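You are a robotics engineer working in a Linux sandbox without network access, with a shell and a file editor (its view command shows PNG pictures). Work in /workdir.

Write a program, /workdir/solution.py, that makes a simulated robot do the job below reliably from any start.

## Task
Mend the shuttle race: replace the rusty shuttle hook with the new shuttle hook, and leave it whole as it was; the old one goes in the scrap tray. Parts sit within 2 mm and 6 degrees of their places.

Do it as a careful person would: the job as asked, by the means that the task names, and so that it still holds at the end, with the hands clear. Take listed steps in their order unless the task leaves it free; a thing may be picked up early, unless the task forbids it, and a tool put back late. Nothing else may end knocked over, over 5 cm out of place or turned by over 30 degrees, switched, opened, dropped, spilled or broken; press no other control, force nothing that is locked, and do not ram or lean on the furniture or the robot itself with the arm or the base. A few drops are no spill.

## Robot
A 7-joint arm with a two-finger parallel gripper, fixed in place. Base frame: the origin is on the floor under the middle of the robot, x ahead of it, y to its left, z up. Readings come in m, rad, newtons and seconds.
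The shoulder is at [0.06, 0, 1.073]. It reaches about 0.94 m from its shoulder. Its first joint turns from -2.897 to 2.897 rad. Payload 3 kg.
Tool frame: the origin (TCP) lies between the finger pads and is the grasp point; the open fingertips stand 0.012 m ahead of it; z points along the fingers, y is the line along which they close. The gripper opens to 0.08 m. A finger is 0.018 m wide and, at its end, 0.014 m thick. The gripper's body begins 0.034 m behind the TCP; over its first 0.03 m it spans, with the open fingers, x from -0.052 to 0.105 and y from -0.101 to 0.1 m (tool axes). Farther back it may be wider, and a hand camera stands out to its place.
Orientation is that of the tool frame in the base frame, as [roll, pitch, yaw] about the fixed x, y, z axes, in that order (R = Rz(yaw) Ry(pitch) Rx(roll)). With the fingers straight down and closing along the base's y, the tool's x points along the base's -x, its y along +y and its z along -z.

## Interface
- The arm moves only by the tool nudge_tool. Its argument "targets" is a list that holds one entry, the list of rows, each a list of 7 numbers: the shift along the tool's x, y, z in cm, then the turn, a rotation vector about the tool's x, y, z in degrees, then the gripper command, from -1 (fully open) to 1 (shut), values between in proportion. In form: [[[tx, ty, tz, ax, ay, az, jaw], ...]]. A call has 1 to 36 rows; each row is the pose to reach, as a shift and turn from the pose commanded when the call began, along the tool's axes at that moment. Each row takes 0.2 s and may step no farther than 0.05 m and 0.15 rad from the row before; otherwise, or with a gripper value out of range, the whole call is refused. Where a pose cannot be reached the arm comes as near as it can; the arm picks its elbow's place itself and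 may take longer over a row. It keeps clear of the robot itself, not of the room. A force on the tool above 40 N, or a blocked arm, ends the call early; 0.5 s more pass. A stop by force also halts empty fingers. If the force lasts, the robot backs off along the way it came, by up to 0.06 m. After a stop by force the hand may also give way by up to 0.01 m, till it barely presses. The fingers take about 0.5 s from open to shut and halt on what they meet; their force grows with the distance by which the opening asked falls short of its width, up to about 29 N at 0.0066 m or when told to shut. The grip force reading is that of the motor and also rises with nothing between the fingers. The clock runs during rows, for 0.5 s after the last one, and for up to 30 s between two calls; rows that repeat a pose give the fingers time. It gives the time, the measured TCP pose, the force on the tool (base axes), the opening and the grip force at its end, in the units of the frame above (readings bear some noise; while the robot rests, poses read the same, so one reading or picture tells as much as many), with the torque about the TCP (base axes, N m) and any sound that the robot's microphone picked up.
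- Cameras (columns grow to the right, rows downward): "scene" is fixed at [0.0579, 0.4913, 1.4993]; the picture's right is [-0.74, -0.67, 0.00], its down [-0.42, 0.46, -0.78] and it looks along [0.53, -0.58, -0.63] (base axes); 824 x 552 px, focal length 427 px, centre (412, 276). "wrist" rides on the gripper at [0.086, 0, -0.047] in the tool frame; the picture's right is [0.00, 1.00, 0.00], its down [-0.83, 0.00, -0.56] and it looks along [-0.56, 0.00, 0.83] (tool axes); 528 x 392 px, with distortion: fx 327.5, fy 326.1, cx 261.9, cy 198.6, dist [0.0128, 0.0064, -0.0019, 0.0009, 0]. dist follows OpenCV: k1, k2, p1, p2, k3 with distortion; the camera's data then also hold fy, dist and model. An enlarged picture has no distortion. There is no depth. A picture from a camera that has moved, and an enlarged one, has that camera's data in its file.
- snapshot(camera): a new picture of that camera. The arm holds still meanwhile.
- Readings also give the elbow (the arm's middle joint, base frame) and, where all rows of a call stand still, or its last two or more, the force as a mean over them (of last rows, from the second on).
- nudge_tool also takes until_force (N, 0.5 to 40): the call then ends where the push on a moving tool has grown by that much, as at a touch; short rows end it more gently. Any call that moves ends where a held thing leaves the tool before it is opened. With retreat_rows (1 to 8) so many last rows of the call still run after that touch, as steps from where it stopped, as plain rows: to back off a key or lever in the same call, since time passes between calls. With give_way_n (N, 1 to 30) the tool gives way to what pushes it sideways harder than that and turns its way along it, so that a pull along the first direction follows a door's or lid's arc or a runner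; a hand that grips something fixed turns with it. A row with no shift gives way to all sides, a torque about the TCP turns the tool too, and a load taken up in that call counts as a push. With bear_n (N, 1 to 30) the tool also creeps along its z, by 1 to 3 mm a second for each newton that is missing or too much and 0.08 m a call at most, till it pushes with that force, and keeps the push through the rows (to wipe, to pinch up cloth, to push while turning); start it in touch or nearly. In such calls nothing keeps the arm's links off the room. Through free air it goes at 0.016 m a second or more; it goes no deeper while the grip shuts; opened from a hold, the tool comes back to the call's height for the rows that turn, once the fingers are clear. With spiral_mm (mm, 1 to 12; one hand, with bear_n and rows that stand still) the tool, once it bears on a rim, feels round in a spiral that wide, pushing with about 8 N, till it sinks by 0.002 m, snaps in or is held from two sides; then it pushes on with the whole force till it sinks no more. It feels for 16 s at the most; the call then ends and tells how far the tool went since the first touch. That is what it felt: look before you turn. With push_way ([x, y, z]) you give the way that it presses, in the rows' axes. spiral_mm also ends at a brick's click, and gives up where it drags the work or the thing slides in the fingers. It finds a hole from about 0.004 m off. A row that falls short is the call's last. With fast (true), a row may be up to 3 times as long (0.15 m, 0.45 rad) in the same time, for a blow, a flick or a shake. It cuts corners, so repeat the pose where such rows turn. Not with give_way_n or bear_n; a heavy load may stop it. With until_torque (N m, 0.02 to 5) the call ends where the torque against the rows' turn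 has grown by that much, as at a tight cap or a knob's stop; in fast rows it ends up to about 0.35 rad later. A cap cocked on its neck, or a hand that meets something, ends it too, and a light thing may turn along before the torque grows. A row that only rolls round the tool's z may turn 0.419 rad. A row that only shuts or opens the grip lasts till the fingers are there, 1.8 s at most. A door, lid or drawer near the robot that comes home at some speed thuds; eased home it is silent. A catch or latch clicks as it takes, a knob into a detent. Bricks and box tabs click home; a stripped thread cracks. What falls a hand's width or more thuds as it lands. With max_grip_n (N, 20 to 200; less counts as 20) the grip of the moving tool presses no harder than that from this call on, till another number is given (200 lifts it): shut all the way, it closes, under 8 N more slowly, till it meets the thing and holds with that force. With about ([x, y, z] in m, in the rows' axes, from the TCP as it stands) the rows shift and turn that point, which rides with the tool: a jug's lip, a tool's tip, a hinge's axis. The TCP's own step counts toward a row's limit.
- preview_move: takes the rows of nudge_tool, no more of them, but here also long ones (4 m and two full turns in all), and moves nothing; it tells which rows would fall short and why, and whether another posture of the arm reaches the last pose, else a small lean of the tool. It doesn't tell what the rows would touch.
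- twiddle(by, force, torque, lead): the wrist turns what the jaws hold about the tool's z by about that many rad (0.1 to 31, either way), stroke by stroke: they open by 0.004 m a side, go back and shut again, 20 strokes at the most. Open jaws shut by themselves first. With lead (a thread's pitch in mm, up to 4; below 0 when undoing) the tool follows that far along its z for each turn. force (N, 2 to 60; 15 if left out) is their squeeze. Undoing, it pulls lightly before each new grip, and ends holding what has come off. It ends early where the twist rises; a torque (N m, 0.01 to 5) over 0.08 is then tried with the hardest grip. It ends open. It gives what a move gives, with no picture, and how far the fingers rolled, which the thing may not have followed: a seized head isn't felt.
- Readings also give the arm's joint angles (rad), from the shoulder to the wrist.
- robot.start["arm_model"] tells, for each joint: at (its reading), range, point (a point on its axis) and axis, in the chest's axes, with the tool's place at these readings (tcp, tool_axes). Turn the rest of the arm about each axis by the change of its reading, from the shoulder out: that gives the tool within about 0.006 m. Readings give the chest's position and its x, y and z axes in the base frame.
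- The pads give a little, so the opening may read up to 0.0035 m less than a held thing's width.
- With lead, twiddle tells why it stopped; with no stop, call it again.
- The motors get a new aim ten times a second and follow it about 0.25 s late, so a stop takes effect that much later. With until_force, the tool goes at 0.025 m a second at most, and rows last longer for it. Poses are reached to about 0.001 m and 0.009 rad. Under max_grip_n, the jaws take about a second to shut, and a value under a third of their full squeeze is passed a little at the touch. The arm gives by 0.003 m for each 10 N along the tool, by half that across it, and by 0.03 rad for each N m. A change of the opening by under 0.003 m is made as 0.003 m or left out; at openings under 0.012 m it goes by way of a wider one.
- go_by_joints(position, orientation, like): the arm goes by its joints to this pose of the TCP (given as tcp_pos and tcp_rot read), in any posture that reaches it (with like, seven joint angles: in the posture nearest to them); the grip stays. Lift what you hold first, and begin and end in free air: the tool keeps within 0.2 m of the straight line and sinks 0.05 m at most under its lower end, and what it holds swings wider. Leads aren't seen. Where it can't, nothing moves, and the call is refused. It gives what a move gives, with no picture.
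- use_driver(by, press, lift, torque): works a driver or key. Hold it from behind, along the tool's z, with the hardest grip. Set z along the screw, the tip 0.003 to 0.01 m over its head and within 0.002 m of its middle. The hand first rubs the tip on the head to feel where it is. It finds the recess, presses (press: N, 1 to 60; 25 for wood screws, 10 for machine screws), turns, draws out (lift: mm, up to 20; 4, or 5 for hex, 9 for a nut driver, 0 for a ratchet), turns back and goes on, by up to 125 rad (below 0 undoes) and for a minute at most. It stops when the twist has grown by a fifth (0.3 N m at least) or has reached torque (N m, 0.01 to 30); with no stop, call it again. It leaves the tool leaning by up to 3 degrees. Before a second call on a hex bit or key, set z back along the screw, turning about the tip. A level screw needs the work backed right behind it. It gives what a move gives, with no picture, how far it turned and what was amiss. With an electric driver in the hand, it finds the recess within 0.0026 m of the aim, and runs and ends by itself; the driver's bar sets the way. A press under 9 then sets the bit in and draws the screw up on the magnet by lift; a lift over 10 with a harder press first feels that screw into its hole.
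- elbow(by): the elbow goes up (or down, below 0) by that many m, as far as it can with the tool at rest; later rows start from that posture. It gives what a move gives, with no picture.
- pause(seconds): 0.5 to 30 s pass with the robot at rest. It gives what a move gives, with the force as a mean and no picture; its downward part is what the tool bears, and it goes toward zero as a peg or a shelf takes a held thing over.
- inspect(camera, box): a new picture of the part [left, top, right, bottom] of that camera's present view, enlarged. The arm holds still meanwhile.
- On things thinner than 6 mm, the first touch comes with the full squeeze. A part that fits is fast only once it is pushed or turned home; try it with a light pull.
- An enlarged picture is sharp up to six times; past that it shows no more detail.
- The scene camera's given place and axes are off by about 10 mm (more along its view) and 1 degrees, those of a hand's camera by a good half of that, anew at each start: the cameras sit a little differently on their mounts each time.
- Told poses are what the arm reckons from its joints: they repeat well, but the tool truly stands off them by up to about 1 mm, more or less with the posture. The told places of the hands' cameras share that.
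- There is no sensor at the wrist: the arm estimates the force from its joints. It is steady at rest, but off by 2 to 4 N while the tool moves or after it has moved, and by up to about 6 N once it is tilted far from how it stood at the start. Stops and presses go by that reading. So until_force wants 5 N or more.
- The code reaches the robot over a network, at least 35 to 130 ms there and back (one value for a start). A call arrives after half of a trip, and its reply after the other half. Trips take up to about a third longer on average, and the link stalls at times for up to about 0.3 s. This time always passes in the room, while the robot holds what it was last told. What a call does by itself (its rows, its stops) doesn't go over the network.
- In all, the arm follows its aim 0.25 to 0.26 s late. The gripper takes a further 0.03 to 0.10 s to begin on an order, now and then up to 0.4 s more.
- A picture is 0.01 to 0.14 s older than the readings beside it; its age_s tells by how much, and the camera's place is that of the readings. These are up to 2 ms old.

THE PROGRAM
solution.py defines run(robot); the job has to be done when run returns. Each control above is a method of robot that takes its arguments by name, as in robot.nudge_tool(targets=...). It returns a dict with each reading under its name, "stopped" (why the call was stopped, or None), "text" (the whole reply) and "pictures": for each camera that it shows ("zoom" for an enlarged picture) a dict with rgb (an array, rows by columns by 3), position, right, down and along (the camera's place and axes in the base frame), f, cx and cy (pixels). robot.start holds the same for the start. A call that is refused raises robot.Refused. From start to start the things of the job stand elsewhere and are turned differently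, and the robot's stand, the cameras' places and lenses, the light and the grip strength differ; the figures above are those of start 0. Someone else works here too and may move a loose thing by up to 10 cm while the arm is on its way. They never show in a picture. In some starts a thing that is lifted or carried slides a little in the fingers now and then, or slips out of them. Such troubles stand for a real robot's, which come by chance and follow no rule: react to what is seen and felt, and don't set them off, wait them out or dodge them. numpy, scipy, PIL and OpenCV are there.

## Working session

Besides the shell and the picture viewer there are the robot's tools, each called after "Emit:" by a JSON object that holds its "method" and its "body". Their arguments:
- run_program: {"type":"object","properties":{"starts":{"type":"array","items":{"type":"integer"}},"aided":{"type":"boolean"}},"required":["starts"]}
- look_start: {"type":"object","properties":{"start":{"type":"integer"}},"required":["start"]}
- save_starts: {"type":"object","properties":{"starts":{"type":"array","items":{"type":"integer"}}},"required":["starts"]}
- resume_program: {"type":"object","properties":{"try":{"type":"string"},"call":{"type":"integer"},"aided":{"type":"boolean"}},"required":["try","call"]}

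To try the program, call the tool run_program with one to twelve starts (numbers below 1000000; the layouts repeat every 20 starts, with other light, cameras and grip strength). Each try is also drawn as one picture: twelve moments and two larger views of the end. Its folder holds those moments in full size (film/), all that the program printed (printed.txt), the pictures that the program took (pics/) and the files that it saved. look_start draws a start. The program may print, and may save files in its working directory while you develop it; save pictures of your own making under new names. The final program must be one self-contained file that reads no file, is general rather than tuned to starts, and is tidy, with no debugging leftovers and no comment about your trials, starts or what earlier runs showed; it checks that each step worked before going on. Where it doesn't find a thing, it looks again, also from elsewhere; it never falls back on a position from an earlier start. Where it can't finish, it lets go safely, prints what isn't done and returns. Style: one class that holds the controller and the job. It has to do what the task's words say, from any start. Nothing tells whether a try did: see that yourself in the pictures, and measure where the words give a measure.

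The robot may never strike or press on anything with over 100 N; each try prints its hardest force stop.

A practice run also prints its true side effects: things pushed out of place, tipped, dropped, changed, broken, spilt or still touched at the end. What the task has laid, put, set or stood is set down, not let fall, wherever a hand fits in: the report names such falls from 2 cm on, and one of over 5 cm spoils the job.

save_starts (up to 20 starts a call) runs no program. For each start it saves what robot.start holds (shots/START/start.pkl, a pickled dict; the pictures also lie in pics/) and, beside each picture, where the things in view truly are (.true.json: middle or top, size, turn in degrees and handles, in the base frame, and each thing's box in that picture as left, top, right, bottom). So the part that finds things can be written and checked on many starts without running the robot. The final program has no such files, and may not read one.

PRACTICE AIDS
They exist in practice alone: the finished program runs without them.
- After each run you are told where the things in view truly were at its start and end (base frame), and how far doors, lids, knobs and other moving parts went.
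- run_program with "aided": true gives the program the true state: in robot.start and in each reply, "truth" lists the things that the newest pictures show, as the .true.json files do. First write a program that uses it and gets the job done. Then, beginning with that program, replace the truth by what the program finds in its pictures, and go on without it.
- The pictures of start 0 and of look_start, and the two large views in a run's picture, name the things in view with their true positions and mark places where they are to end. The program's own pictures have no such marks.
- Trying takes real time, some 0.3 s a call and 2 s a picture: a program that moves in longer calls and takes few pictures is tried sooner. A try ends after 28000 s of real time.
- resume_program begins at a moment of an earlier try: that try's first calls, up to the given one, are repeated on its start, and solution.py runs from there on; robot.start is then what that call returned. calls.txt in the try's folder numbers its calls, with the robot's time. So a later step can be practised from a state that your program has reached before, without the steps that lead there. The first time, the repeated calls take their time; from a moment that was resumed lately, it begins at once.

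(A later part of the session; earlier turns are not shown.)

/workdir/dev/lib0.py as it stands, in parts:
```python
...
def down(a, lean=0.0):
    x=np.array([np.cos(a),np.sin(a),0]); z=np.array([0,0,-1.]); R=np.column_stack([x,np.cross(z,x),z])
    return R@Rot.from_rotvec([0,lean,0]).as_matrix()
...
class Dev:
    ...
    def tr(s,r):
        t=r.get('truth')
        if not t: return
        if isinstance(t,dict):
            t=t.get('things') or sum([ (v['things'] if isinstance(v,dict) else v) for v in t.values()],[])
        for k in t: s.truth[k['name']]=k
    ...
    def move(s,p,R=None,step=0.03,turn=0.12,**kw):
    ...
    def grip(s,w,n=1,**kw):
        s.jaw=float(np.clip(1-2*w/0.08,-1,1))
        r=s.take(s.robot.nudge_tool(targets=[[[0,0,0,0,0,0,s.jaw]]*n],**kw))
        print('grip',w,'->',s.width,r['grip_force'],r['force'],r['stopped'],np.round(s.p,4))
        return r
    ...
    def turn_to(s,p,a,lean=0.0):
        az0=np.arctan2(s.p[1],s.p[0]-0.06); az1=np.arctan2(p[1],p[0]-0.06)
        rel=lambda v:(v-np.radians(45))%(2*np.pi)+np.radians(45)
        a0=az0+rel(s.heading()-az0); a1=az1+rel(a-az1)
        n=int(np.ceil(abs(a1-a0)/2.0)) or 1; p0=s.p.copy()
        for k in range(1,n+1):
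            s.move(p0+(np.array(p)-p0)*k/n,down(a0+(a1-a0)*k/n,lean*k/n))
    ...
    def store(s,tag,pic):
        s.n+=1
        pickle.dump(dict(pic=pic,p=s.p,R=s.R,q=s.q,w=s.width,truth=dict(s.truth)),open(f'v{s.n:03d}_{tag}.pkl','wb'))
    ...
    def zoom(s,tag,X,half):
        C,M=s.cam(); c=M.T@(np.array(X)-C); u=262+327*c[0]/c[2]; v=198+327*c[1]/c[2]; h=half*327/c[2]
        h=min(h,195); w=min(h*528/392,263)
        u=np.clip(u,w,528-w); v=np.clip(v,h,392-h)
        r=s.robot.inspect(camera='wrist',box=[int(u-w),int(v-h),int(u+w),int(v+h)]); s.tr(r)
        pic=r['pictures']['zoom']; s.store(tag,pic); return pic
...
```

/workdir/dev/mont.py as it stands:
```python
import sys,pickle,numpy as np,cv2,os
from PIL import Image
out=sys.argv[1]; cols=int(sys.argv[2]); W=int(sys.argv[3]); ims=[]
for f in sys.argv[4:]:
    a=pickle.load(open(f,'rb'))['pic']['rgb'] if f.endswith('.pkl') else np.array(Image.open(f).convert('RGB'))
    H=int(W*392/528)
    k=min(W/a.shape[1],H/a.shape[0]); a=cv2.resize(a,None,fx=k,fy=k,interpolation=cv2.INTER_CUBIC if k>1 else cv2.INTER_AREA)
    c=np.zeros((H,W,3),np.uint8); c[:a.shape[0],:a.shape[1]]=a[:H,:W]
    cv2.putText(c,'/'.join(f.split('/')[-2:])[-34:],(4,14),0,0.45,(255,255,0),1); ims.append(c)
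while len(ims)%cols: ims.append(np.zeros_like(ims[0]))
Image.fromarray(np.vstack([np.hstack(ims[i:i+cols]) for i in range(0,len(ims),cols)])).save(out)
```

```bash
cd /workdir; cut -c1-420 runs/014_start0/printed.txt; python3 dev/mont.py dev/a.png 3 530 runs/014_start0/v0*.pkl
```

```text
grip 0.014 -> 0.0139 0.0 [0.1, -0.2, 0.0] None [0.386  0.14   1.1087]
move [0.5456 0.3524 1.08  ] err mm [ 0.3  0.4 -0.2] deg [-0.17 -0.12  0.11] F [-0.4, -1.0, 1.0] w 0.0139 q [ 0.52  0.15  0.12  1.85 -0.02  1.14  0.01] 
move [0.5862 0.382  1.0149] err mm [-0.2  0.1  0.5] deg [-0.03  0.23  0.06] F [-1.5, -1.2, 1.5] w 0.0139 q [ 0.39  0.37  0.27  1.73 -0.11  1.06 -1.5 ] 
move [0.6265 0.4111 0.95  ] err mm [ 0.4 -0.4 -0.1] deg [ 0.1  -0.21 -0.22] F [-0.7, 0.2, 1.5] w 0.0139 q [ 0.27  0.63  0.45  1.54 -0.3   1.03 -2.96] 
move [0.7075 0.4699 0.9   ] err mm [-0.4  0.1  1. ] deg [-0.06  0.21  0.17] F [-2.2, 1.9, 0.7] w 0.0139 q [ 0.35  0.83  0.32  1.5  -0.52  0.35 -2.82] 
25 0.7975 0.875 would fall short: row 1 (row 1: the arm is stretched; short by 0.003 m and 0.0 rad; no clear posture reaches the last pose from here) {'stopped': None, 'would fall short': 'row 1 (row 1: the arm is stretched; short by 0.003 m and 0.0 rad; no clear posture reaches the last pose from here)', 'truth': [{'name': 'race block', 'centre': [0.713, 0.443, 0.804], 'size': [0.11, 0.085, 0.055], 'yaw': 73.0, 'til
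25 0.87 0.887 would fall short: row 1 (row 1: the arm is stretched; short by 0.005 m and 0.0 rad; no clear posture reaches the last pose from here) {'stopped': None, 'would fall short': 'row 1 (row 1: the arm is stretched; short by 0.005 m and 0.0 rad; no clear posture reaches the last pose from here)', 'truth': [{'name': 'race block', 'centre': [0.713, 0.443, 0.804], 'size': [0.11, 0.085, 0.055], 'yaw': 73.0, 'tilt'
30 0.7975 0.887 would fall short: row 1 (row 1: the arm is stretched; short by 0.006 m and 0.0 rad; no clear posture reaches the last pose from here) {'stopped': None, 'would fall short': 'row 1 (row 1: the arm is stretched; short by 0.006 m and 0.0 rad; no clear posture reaches the last pose from here)', 'truth': [{'name': 'race block', 'centre': [0.713, 0.443, 0.804], 'size': [0.11, 0.085, 0.055], 'yaw': 73.0, 'til
30 0.87 0.896 would fall short: row 1 (row 1: the arm is stretched; short by 0.004 m and 0.0 rad; no clear posture reaches the last pose from here) {'stopped': None, 'would fall short': 'row 1 (row 1: the arm is stretched; short by 0.004 m and 0.0 rad; no clear posture reaches the last pose from here)', 'truth': [{'name': 'race block', 'centre': [0.713, 0.443, 0.804], 'size': [0.11, 0.085, 0.055], 'yaw': 73.0, 'tilt'
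35 0.7975 0.893 would fall short: row 1 (row 1: the arm is stretched; short by 0.005 m and 0.0 rad; no clear posture reaches the last pose from here) {'stopped': None, 'would fall short': 'row 1 (row 1: the arm is stretched; short by 0.005 m and 0.0 rad; no clear posture reaches the last pose from here)', 'truth': [{'name': 'race block', 'centre': [0.713, 0.443, 0.804], 'size': [0.11, 0.085, 0.055], 'yaw': 73.0, 'til
35 0.87 0.905 would fall short: row 1 (row 1: the arm is stretched; short by 0.003 m and 0.0 rad; no clear posture reaches the last pose from here) {'stopped': None, 'would fall short': 'row 1 (row 1: the arm is stretched; short by 0.003 m and 0.0 rad; no clear posture reaches the last pose from here)', 'truth': [{'name': 'race block', 'centre': [0.713, 0.443, 0.804], 'size': [0.11, 0.085, 0.055], 'yaw': 73.0, 'tilt'
40 0.7975 0.899 would fall short: row 1 (row 1: the arm is stretched; short by 0.005 m and 0.0 rad; no clear posture reaches the last pose from here) {'stopped': None, 'would fall short': 'row 1 (row 1: the arm is stretched; short by 0.005 m and 0.0 rad; no clear posture reaches the last pose from here)', 'truth': [{'name': 'race block', 'centre': [0.713, 0.443, 0.804], 'size': [0.11, 0.085, 0.055], 'yaw': 73.0, 'til
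40 0.87 0.914 would fall short: row 1 (row 1: the arm is stretched; short by 0.005 m and 0.0 rad; no clear posture reaches the last pose from here) {'stopped': None, 'would fall short': 'row 1 (row 1: the arm is stretched; short by 0.005 m and 0.0 rad; no clear posture reaches the last pose from here)', 'truth': [{'name': 'race block', 'centre': [0.713, 0.443, 0.804], 'size': [0.11, 0.085, 0.055], 'yaw': 73.0, 'tilt'
45 0.7975 0.902 would fall short: row 1 (row 1: the arm is stretched; short by 0.005 m and 0.0 rad; no clear posture reaches the last pose from here) {'stopped': None, 'would fall short': 'row 1 (row 1: the arm is stretched; short by 0.005 m and 0.0 rad; no clear posture reaches the last pose from here)', 'truth': [{'name': 'race block', 'centre': [0.713, 0.443, 0.804], 'size': [0.11, 0.085, 0.055], 'yaw': 73.0, 'til
45 0.87 0.92 every row is in reach {'stopped': None, 'every row is in reach': '', 'truth': [{'name': 'race block', 'centre': [0.713, 0.443, 0.804], 'size': [0.11, 0.085, 0.055], 'yaw': 73.0, 'tilt': 0, 'foot_top_z': [0.777, 0.832]}, {'name': 'new shuttle hook', 'centre': [0.785, 0.524, 0.784], 'size': [0.042, 0.033, 0.014], 'yaw': 152.0, 'tilt': 0, 'foot_top_z': [0.777, 0.792]}, {'name': 'race ring', 'centre': [0.713
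every row is in reach
move [0.7845 0.5257 0.88  ] err mm [ 0.3  0.1 -0.5] deg [-0.14 -0.08  0.  ] F [-1.8, 1.1, 0.8] w 0.0139 q [ 0.45  1.24  0.32  0.86 -0.5   0.43 -2.92] 
move [0.7845 0.5257 0.84  ] err mm [ 0.   0.2 -0.1] deg [-0.07 -0.18  0.  ] F [-1.4, 2.0, 1.7] w 0.0139 q [ 0.47  1.34  0.32  0.78 -0.5   0.41 -2.93] 
move [0.7845 0.5257 0.7975] err mm [0.3 0.9 5.4] deg [-0.11  0.43  0.08] F [-1.9, 2.1, 2.2] w 0.0139 q [ 0.51  1.51  0.34  0.56 -0.47  0.46 -3.  ] stopped in row 22: the force on the tool changed by as much as was asked; the commanded pose now lies on the row's line, as far along as the tool got
move [0.7845 0.5257 0.88  ] err mm [-0.7 -1.1 -0.8] deg [ 0.6  -0.4  -0.36] F [-1.2, 1.7, 0.4] w 0.0139 q [ 0.45  1.23  0.32  0.89 -0.52  0.4  -2.89] 
{'race block': {'name': 'race block', 'centre': [0.713, 0.443, 0.804], 'size': [0.11, 0.085, 0.055], 'yaw': 73.0, 'tilt': 0, 'foot_top_z': [0.777, 0.832]}, 'new shuttle hook': {'name': 'new shuttle hook', 'centre': [0.785, 0.524, 0.784], 'size': [0.042, 0.033, 0.014], 'yaw': 152.0, 'tilt': 0, 'foot_top_z': [0.777, 0.792]}, 'race ring': {'name': 'race ring', 'centre': [0.713, 0.443, 0.816], 'size': [0.058, 0.058, 0.01
```

View /workdir/dev/a.png

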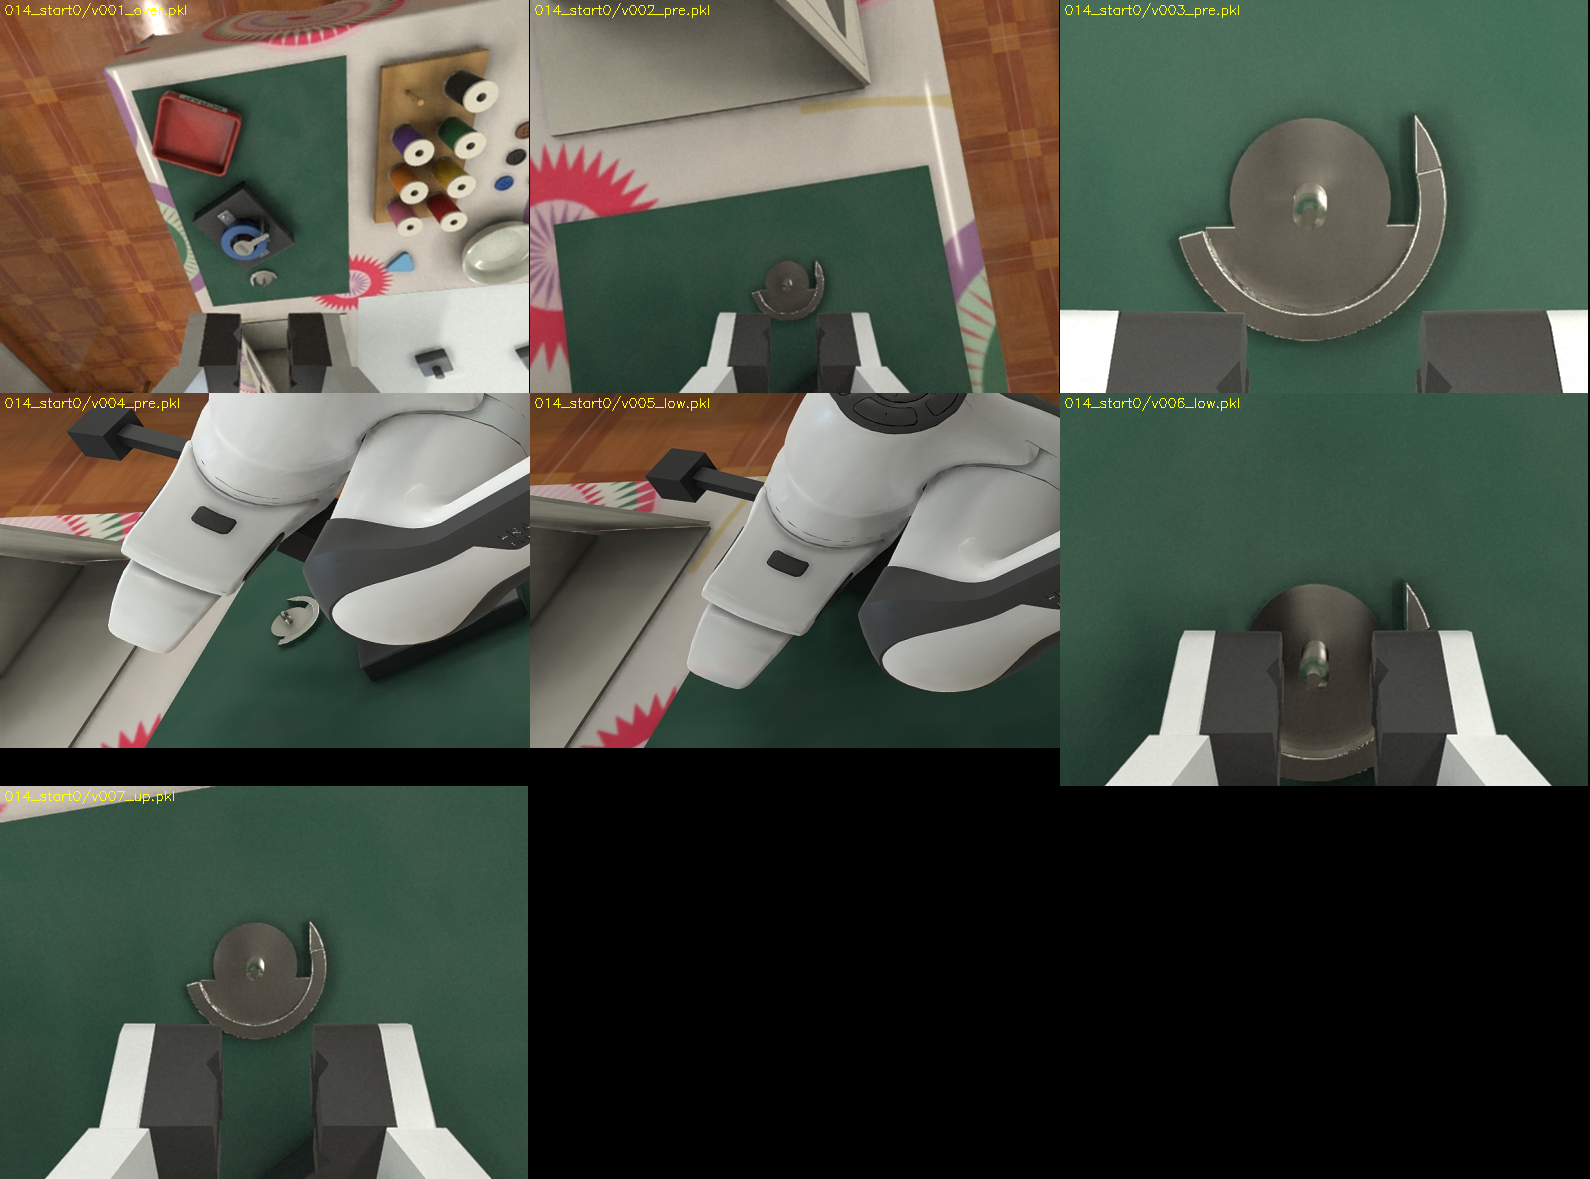

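```bash
cd /workdir; cat > dev/e12.py <<'EOF'
def run(robot):
    s=Dev(robot)
    SC=robot.start['pictures']['scene']
    def szoom(tag,X,half):
        p=SC
        c=np.array(X)-p['position']; z=c@p['along']; u=p['cx']+p['f']*(c@p['right'])/z; v=p['cy']+p['f']*(c@p['down'])/z; h=half*p['f']/z
        r=robot.inspect(camera='scene',box=[int(max(0,u-h*1.5)),int(max(0,v-h)),int(min(824,u+h*1.5)),int(min(552,v+h))]); s.store(tag,r['pictures']['zoom'])
    P=lambda z,X:np.array([X[0],X[1],z])
    X=[0.5,0.1]; s.grip(0.04,3)
    v=np.array(X)-SC['position'][:2]; a=np.arctan2(v[1],v[0])
    for da in (0,-45,-90,-180):
        s.turn_to(P(1.2,X),a+np.radians(da)); szoom(f'hand{da}',s.p+[0,0,0.08],0.13)
EOF
cat dev/lib0.py dev/e12.py > solution.py
```

```text
(no output)
```

Emit:
{"method": "run_program", "body": {"starts": [5], "aided": true}}

```text
start 5: the program ran to its end; ended at 15 s after 10 calls; force stops 0; side effects: none; picture: runs/015_start5/film.png
truly, at the start (base frame, m): race block middle [0.105, 0.801, 0.804], turned 96.0 degrees; new shuttle hook middle [0.064, 0.67, 0.784], turned 61.0 degrees; race ring middle [0.105, 0.801, 0.816], turned 96.0 degrees; bobbin case middle [0.092, 0.8, 0.823], turned 96.0 degrees; rusty shuttle hook middle [0.1, 0.801, 0.82], turned 96.0 degrees; race scrap top [0.101, 0.567, 0.781], turned -170.0 degrees; scrap tray middle [0.101, 0.567, 0.787], turned -170.0 degrees
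truly, at the end (base frame, m): race block middle [0.105, 0.801, 0.804], turned 96.0 degrees; new shuttle hook middle [0.064, 0.67, 0.784], turned 61.0 degrees; race ring middle [0.105, 0.801, 0.816], turned 96.0 degrees; bobbin case middle [0.092, 0.8, 0.823], turned 96.0 degrees; rusty shuttle hook middle [0.1, 0.801, 0.82], turned 96.0 degrees; race scrap top [0.101, 0.567, 0.781], turned -170.0 degrees
grip 0.04 -> 0.0399 0.0 [0.0, 0.0, -0.1] None [0.3703 0.3136 1.0325]
move [0.4352 0.2068 1.1162] err mm [ 0.4  0.1 -0.2] deg [0.18 0.15 0.18] F [0.2, 0.9, 0.9] w 0.0399 q [ 0.82 -0.41 -0.28  2.36 -0.12  1.18 -0.6 ] 
move [0.5 0.1 1.2] err mm [-1.1  0.3  0.2] deg [-0.31  0.13 -0.05] F [-1.2, -0.2, -0.9] w 0.0399 q [ 0.97 -0.44 -0.61  2.1  -0.25  1.42 -1.97] 
move [0.5 0.1 1.2] err mm [-0.3  0.1  0.6] deg [ 0.12 -0.2  -0.43] F [-0.6, -0.2, -1.2] w 0.0399 q [ 0.83 -0.41 -0.5   2.1  -0.19  1.4  -1.22] 
move [0.5 0.1 1.2] err mm [ 0.6 -0.8 -0.2] deg [-0.01 -0.27  0.23] F [-0.7, -0.7, -0.1] w 0.0399 q [ 0.68 -0.38 -0.39  2.11 -0.14  1.39 -0.5 ] 
move [0.5 0.1 1.2] err mm [0.  1.1 0.3] deg [ 0.13  0.11 -0.08] F [-1.1, -0.2, -1.2] w 0.0399 q [ 0.48 -0.35 -0.22  2.1  -0.07  1.39  1.02]
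```

```bash
cd /workdir; python3 dev/mont.py dev/a.png 2 760 runs/015_start5/v0*.pkl
```

```text
(no output)
```

View /workdir/dev/a.png

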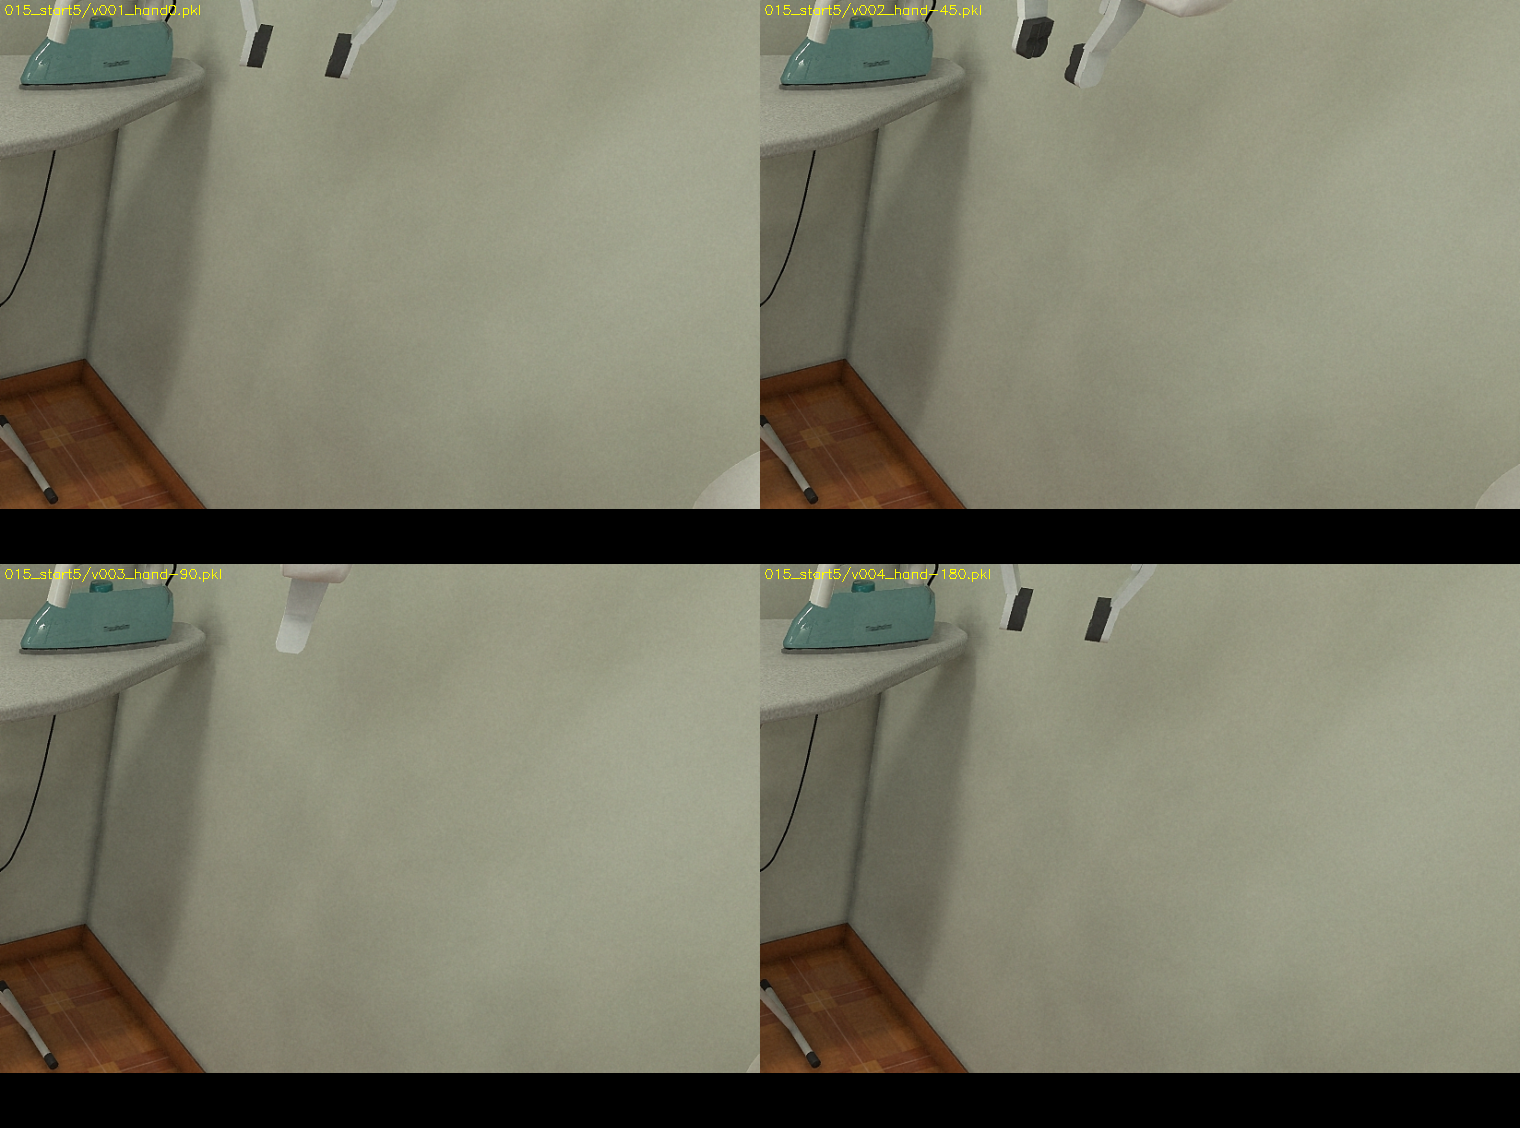

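```bash
cd /workdir; sed -i 's/P(1.2,X)/P(1.0,X)/; s/s.p+\[0,0,0.08\],0.13/s.p+[0,0,0.07],0.11/' dev/e12.py; cat dev/lib0.py dev/e12.py > solution.py
```

```text
(no output)
```

Emit:
{"method": "run_program", "body": {"starts": [5], "aided": true}}

```text
start 5: the program ran to its end; ended at 15 s after 10 calls; force stops 0; side effects: none; picture: runs/016_start5/film.png
truly, at the start (base frame, m): race block middle [0.105, 0.801, 0.804], turned 96.0 degrees; new shuttle hook middle [0.064, 0.67, 0.784], turned 61.0 degrees; race ring middle [0.105, 0.801, 0.816], turned 96.0 degrees; bobbin case middle [0.092, 0.8, 0.823], turned 96.0 degrees; rusty shuttle hook middle [0.1, 0.801, 0.82], turned 96.0 degrees; race scrap top [0.101, 0.567, 0.781], turned -170.0 degrees; scrap tray middle [0.101, 0.567, 0.787], turned -170.0 degrees
truly, at the end (base frame, m): race block middle [0.105, 0.801, 0.804], turned 96.0 degrees; new shuttle hook middle [0.064, 0.67, 0.784], turned 61.0 degrees; race ring middle [0.105, 0.801, 0.816], turned 96.0 degrees; bobbin case middle [0.092, 0.8, 0.823], turned 96.0 degrees; rusty shuttle hook middle [0.1, 0.801, 0.82], turned 96.0 degrees; race scrap top [0.101, 0.567, 0.781], turned -170.0 degrees
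grip 0.04 -> 0.0399 0.0 [0.0, 0.0, -0.1] None [0.3703 0.3136 1.0325]
move [0.4352 0.2068 1.0162] err mm [ 0.5  0.  -0. ] deg [0.07 0.19 0.41] F [-0.6, 0.8, 1.3] w 0.0399 q [ 0.79 -0.3  -0.29  2.53 -0.1   0.9  -0.63] 
move [0.5 0.1 1. ] err mm [-1.  -0.3  0.4] deg [ 0.15 -0.14 -0.51] F [-0.8, -1.1, 0.7] w 0.0399 q [ 0.87 -0.24 -0.64  2.49 -0.19  0.86 -2.04] 
move [0.5 0.1 1. ] err mm [-0.1  0.   0.1] deg [-0.24  0.19  0.2 ] F [0.1, 0.3, -0.1] w 0.0399 q [ 0.76 -0.22 -0.53  2.48 -0.15  0.86 -1.29] 
move [0.5 0.1 1. ] err mm [-0.6 -0.1  0.1] deg [-0.   -0.43 -0.23] F [0.3, -0.5, -0.8] w 0.0399 q [ 0.65 -0.22 -0.42  2.49 -0.12  0.84 -0.52] 
move [0.5 0.1 1. ] err mm [ 0.8  0.1 -0.3] deg [0.12 0.27 0.2 ] F [-1.4, -0.7, -0.8] w 0.0399 q [ 0.51 -0.2  -0.29  2.48 -0.07  0.86  1.  ]
```

```bash
cd /workdir; python3 dev/mont.py dev/a.png 2 760 runs/016_start5/v0*.pkl
```

```text
(no output)
```

View /workdir/dev/a.png

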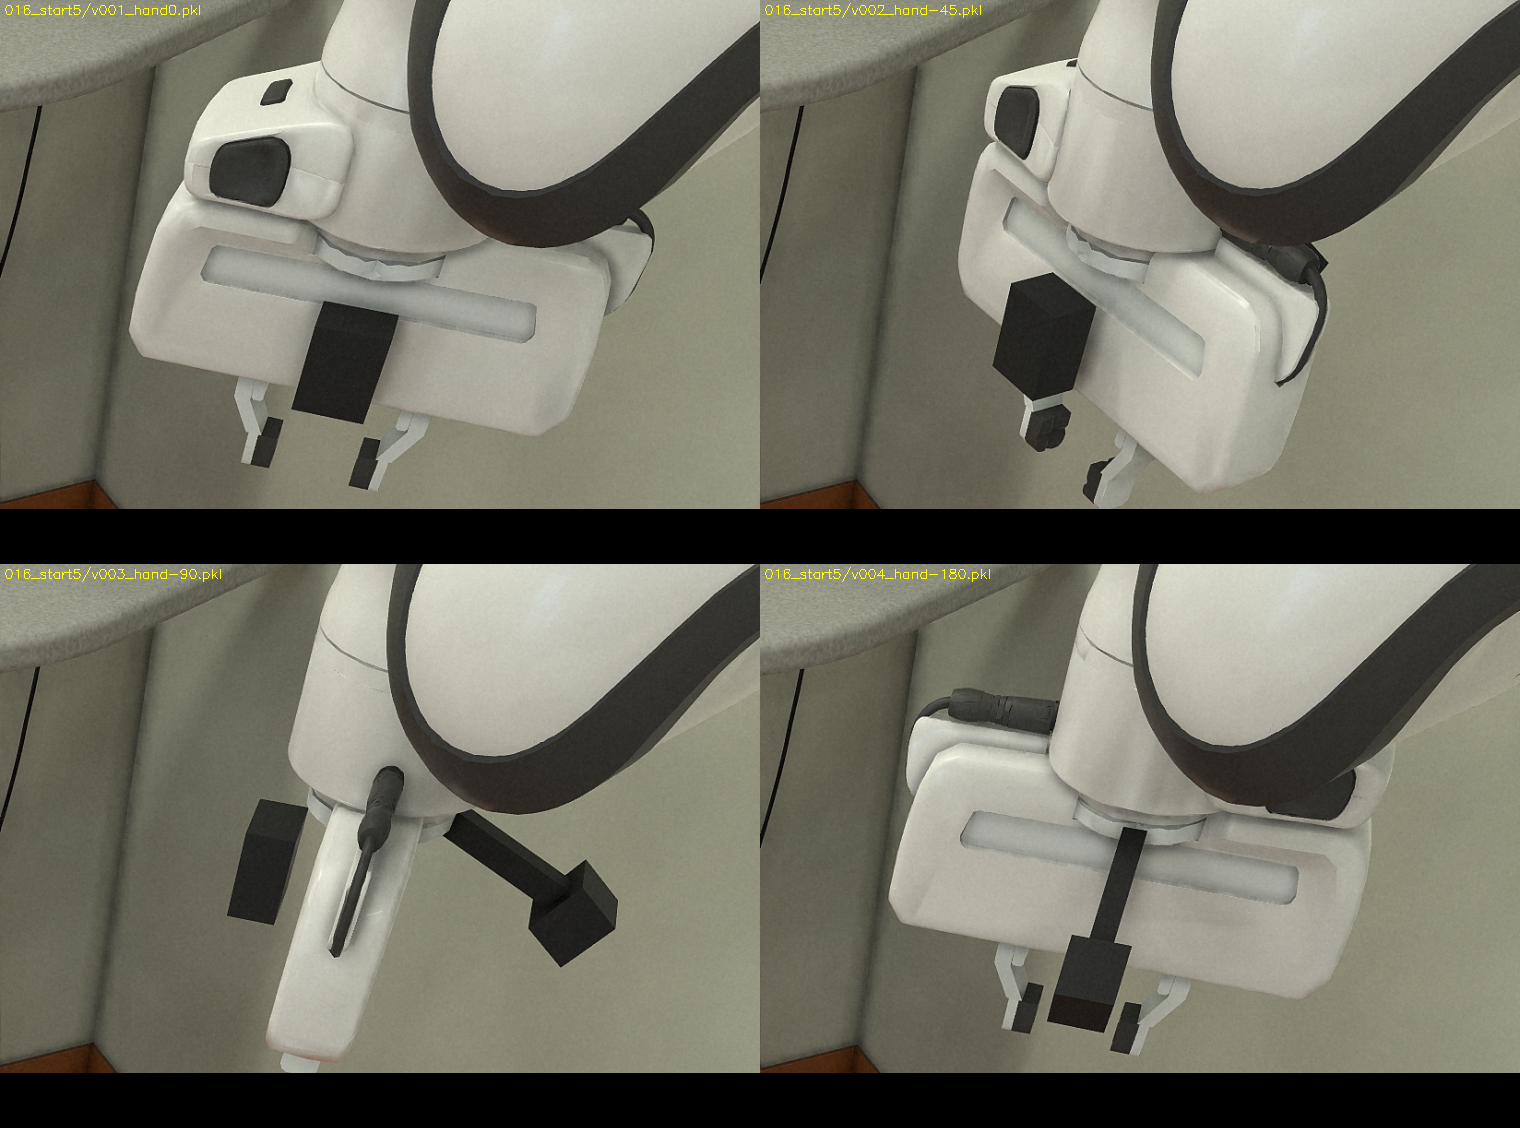

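```bash
cd /workdir; cat > dev/e13.py <<'EOF'
def run(robot):
    s=Dev(robot)
    def wide(tag):
        r=robot.inspect(camera='wrist',box=[0,0,528,392]); s.tr(r); s.store(tag,r['pictures']['zoom'])
    P=lambda z,X:np.array([X[0],X[1],z])
    sc=robot.start['pictures']['scene']
    hsv=cv2.cvtColor(cv2.GaussianBlur(sc['rgb'],(0,0),1.0),cv2.COLOR_RGB2HSV).astype(int)
    m=((hsv[...,0]>=52)&(hsv[...,0]<=92)&(hsv[...,1]>55)&(hsv[...,2]<150)).astype(np.uint8)
    g=np.arange(-1,1,0.004); X,Y=np.meshgrid(g,g); D=np.stack([X,Y,0.78+0*X],-1)-sc['position']; z=np.maximum(D@sc['along'],1e-3)
    M=cv2.remap(m,(sc['cx']+sc['f']*(D@sc['right'])/z).astype('f4'),(sc['cy']+sc['f']*(D@sc['down'])/z).astype('f4'),cv2.INTER_NEAREST)
    M=cv2.morphologyEx(M,cv2.MORPH_OPEN,np.ones((4,4),np.uint8))
    n,lab,st,ce=cv2.connectedComponentsWithStats(M); i=1+np.argmax(st[1:,4]); print(np.sort(st[1:,4])[::-1][:4]*16/100)
    (cx,cy),wh,ang=cv2.minAreaRect(np.column_stack([X[lab==i],Y[lab==i]]).astype('f4')*1000); c=np.array([cx,cy])/1000; print('mat',c,wh,ang)
    S=np.array([0.06,0]); az=np.arctan2(c[1],c[0]-0.06); u=np.array([np.cos(az),np.sin(az)]); t=np.array([-u[1],u[0]])
    s.move(P(max(1.09,s.p[2]),s.p))
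    s.turn_to(P(1.09,c-0.10*u-0.02*t),az+np.pi); wide('ov')
    s.move(P(1.09,c-0.10*u+0.02*t)); wide('ov')
    s.move(P(1.09,c-0.06*u)); wide('ov')
    b=s.truth['race block']; B=np.array(b['centre'])+[0,0,0.016]; a=np.radians(b['yaw']-90)
    s.turn_to(P(1.0,c),a)
    s.move(P(0.92,c),down(a)); wide('mid')
    s.zoom('fopen',s.p+s.R@[0.009,0,0.0],0.046); s.grip(0.012,4); s.zoom('fshut',s.p+s.R@[0.009,0,0],0.018); s.grip(0.08,4)
    R=down(a)
    for off in ([0,0,0.085],[0,0,0.05],[0,0,0.17]):
        p=B+off; 
        if off[2]>0.1: p=p-0.05*u
        s.move(p,R); robot.pause(seconds=0.5); s.zoom('block',B,0.045)
    s.move(P(0.92,c),R)
    for n,z,h in (('new shuttle hook',0.781,0.03),('race scrap',0.79,0.07)):
        if n not in s.truth: continue
        X=np.array(s.truth[n].get('centre',s.truth[n].get('top'))); r=np.linalg.norm(X[:2]-S)
        if r>0.79: continue
        s.move(P(0.875,X),R); s.zoom(n.split()[-1],P(z,X),h); s.move(P(0.89,X),R)
EOF
cat dev/lib0.py dev/e13.py > solution.py
```

```text
(no output)
```

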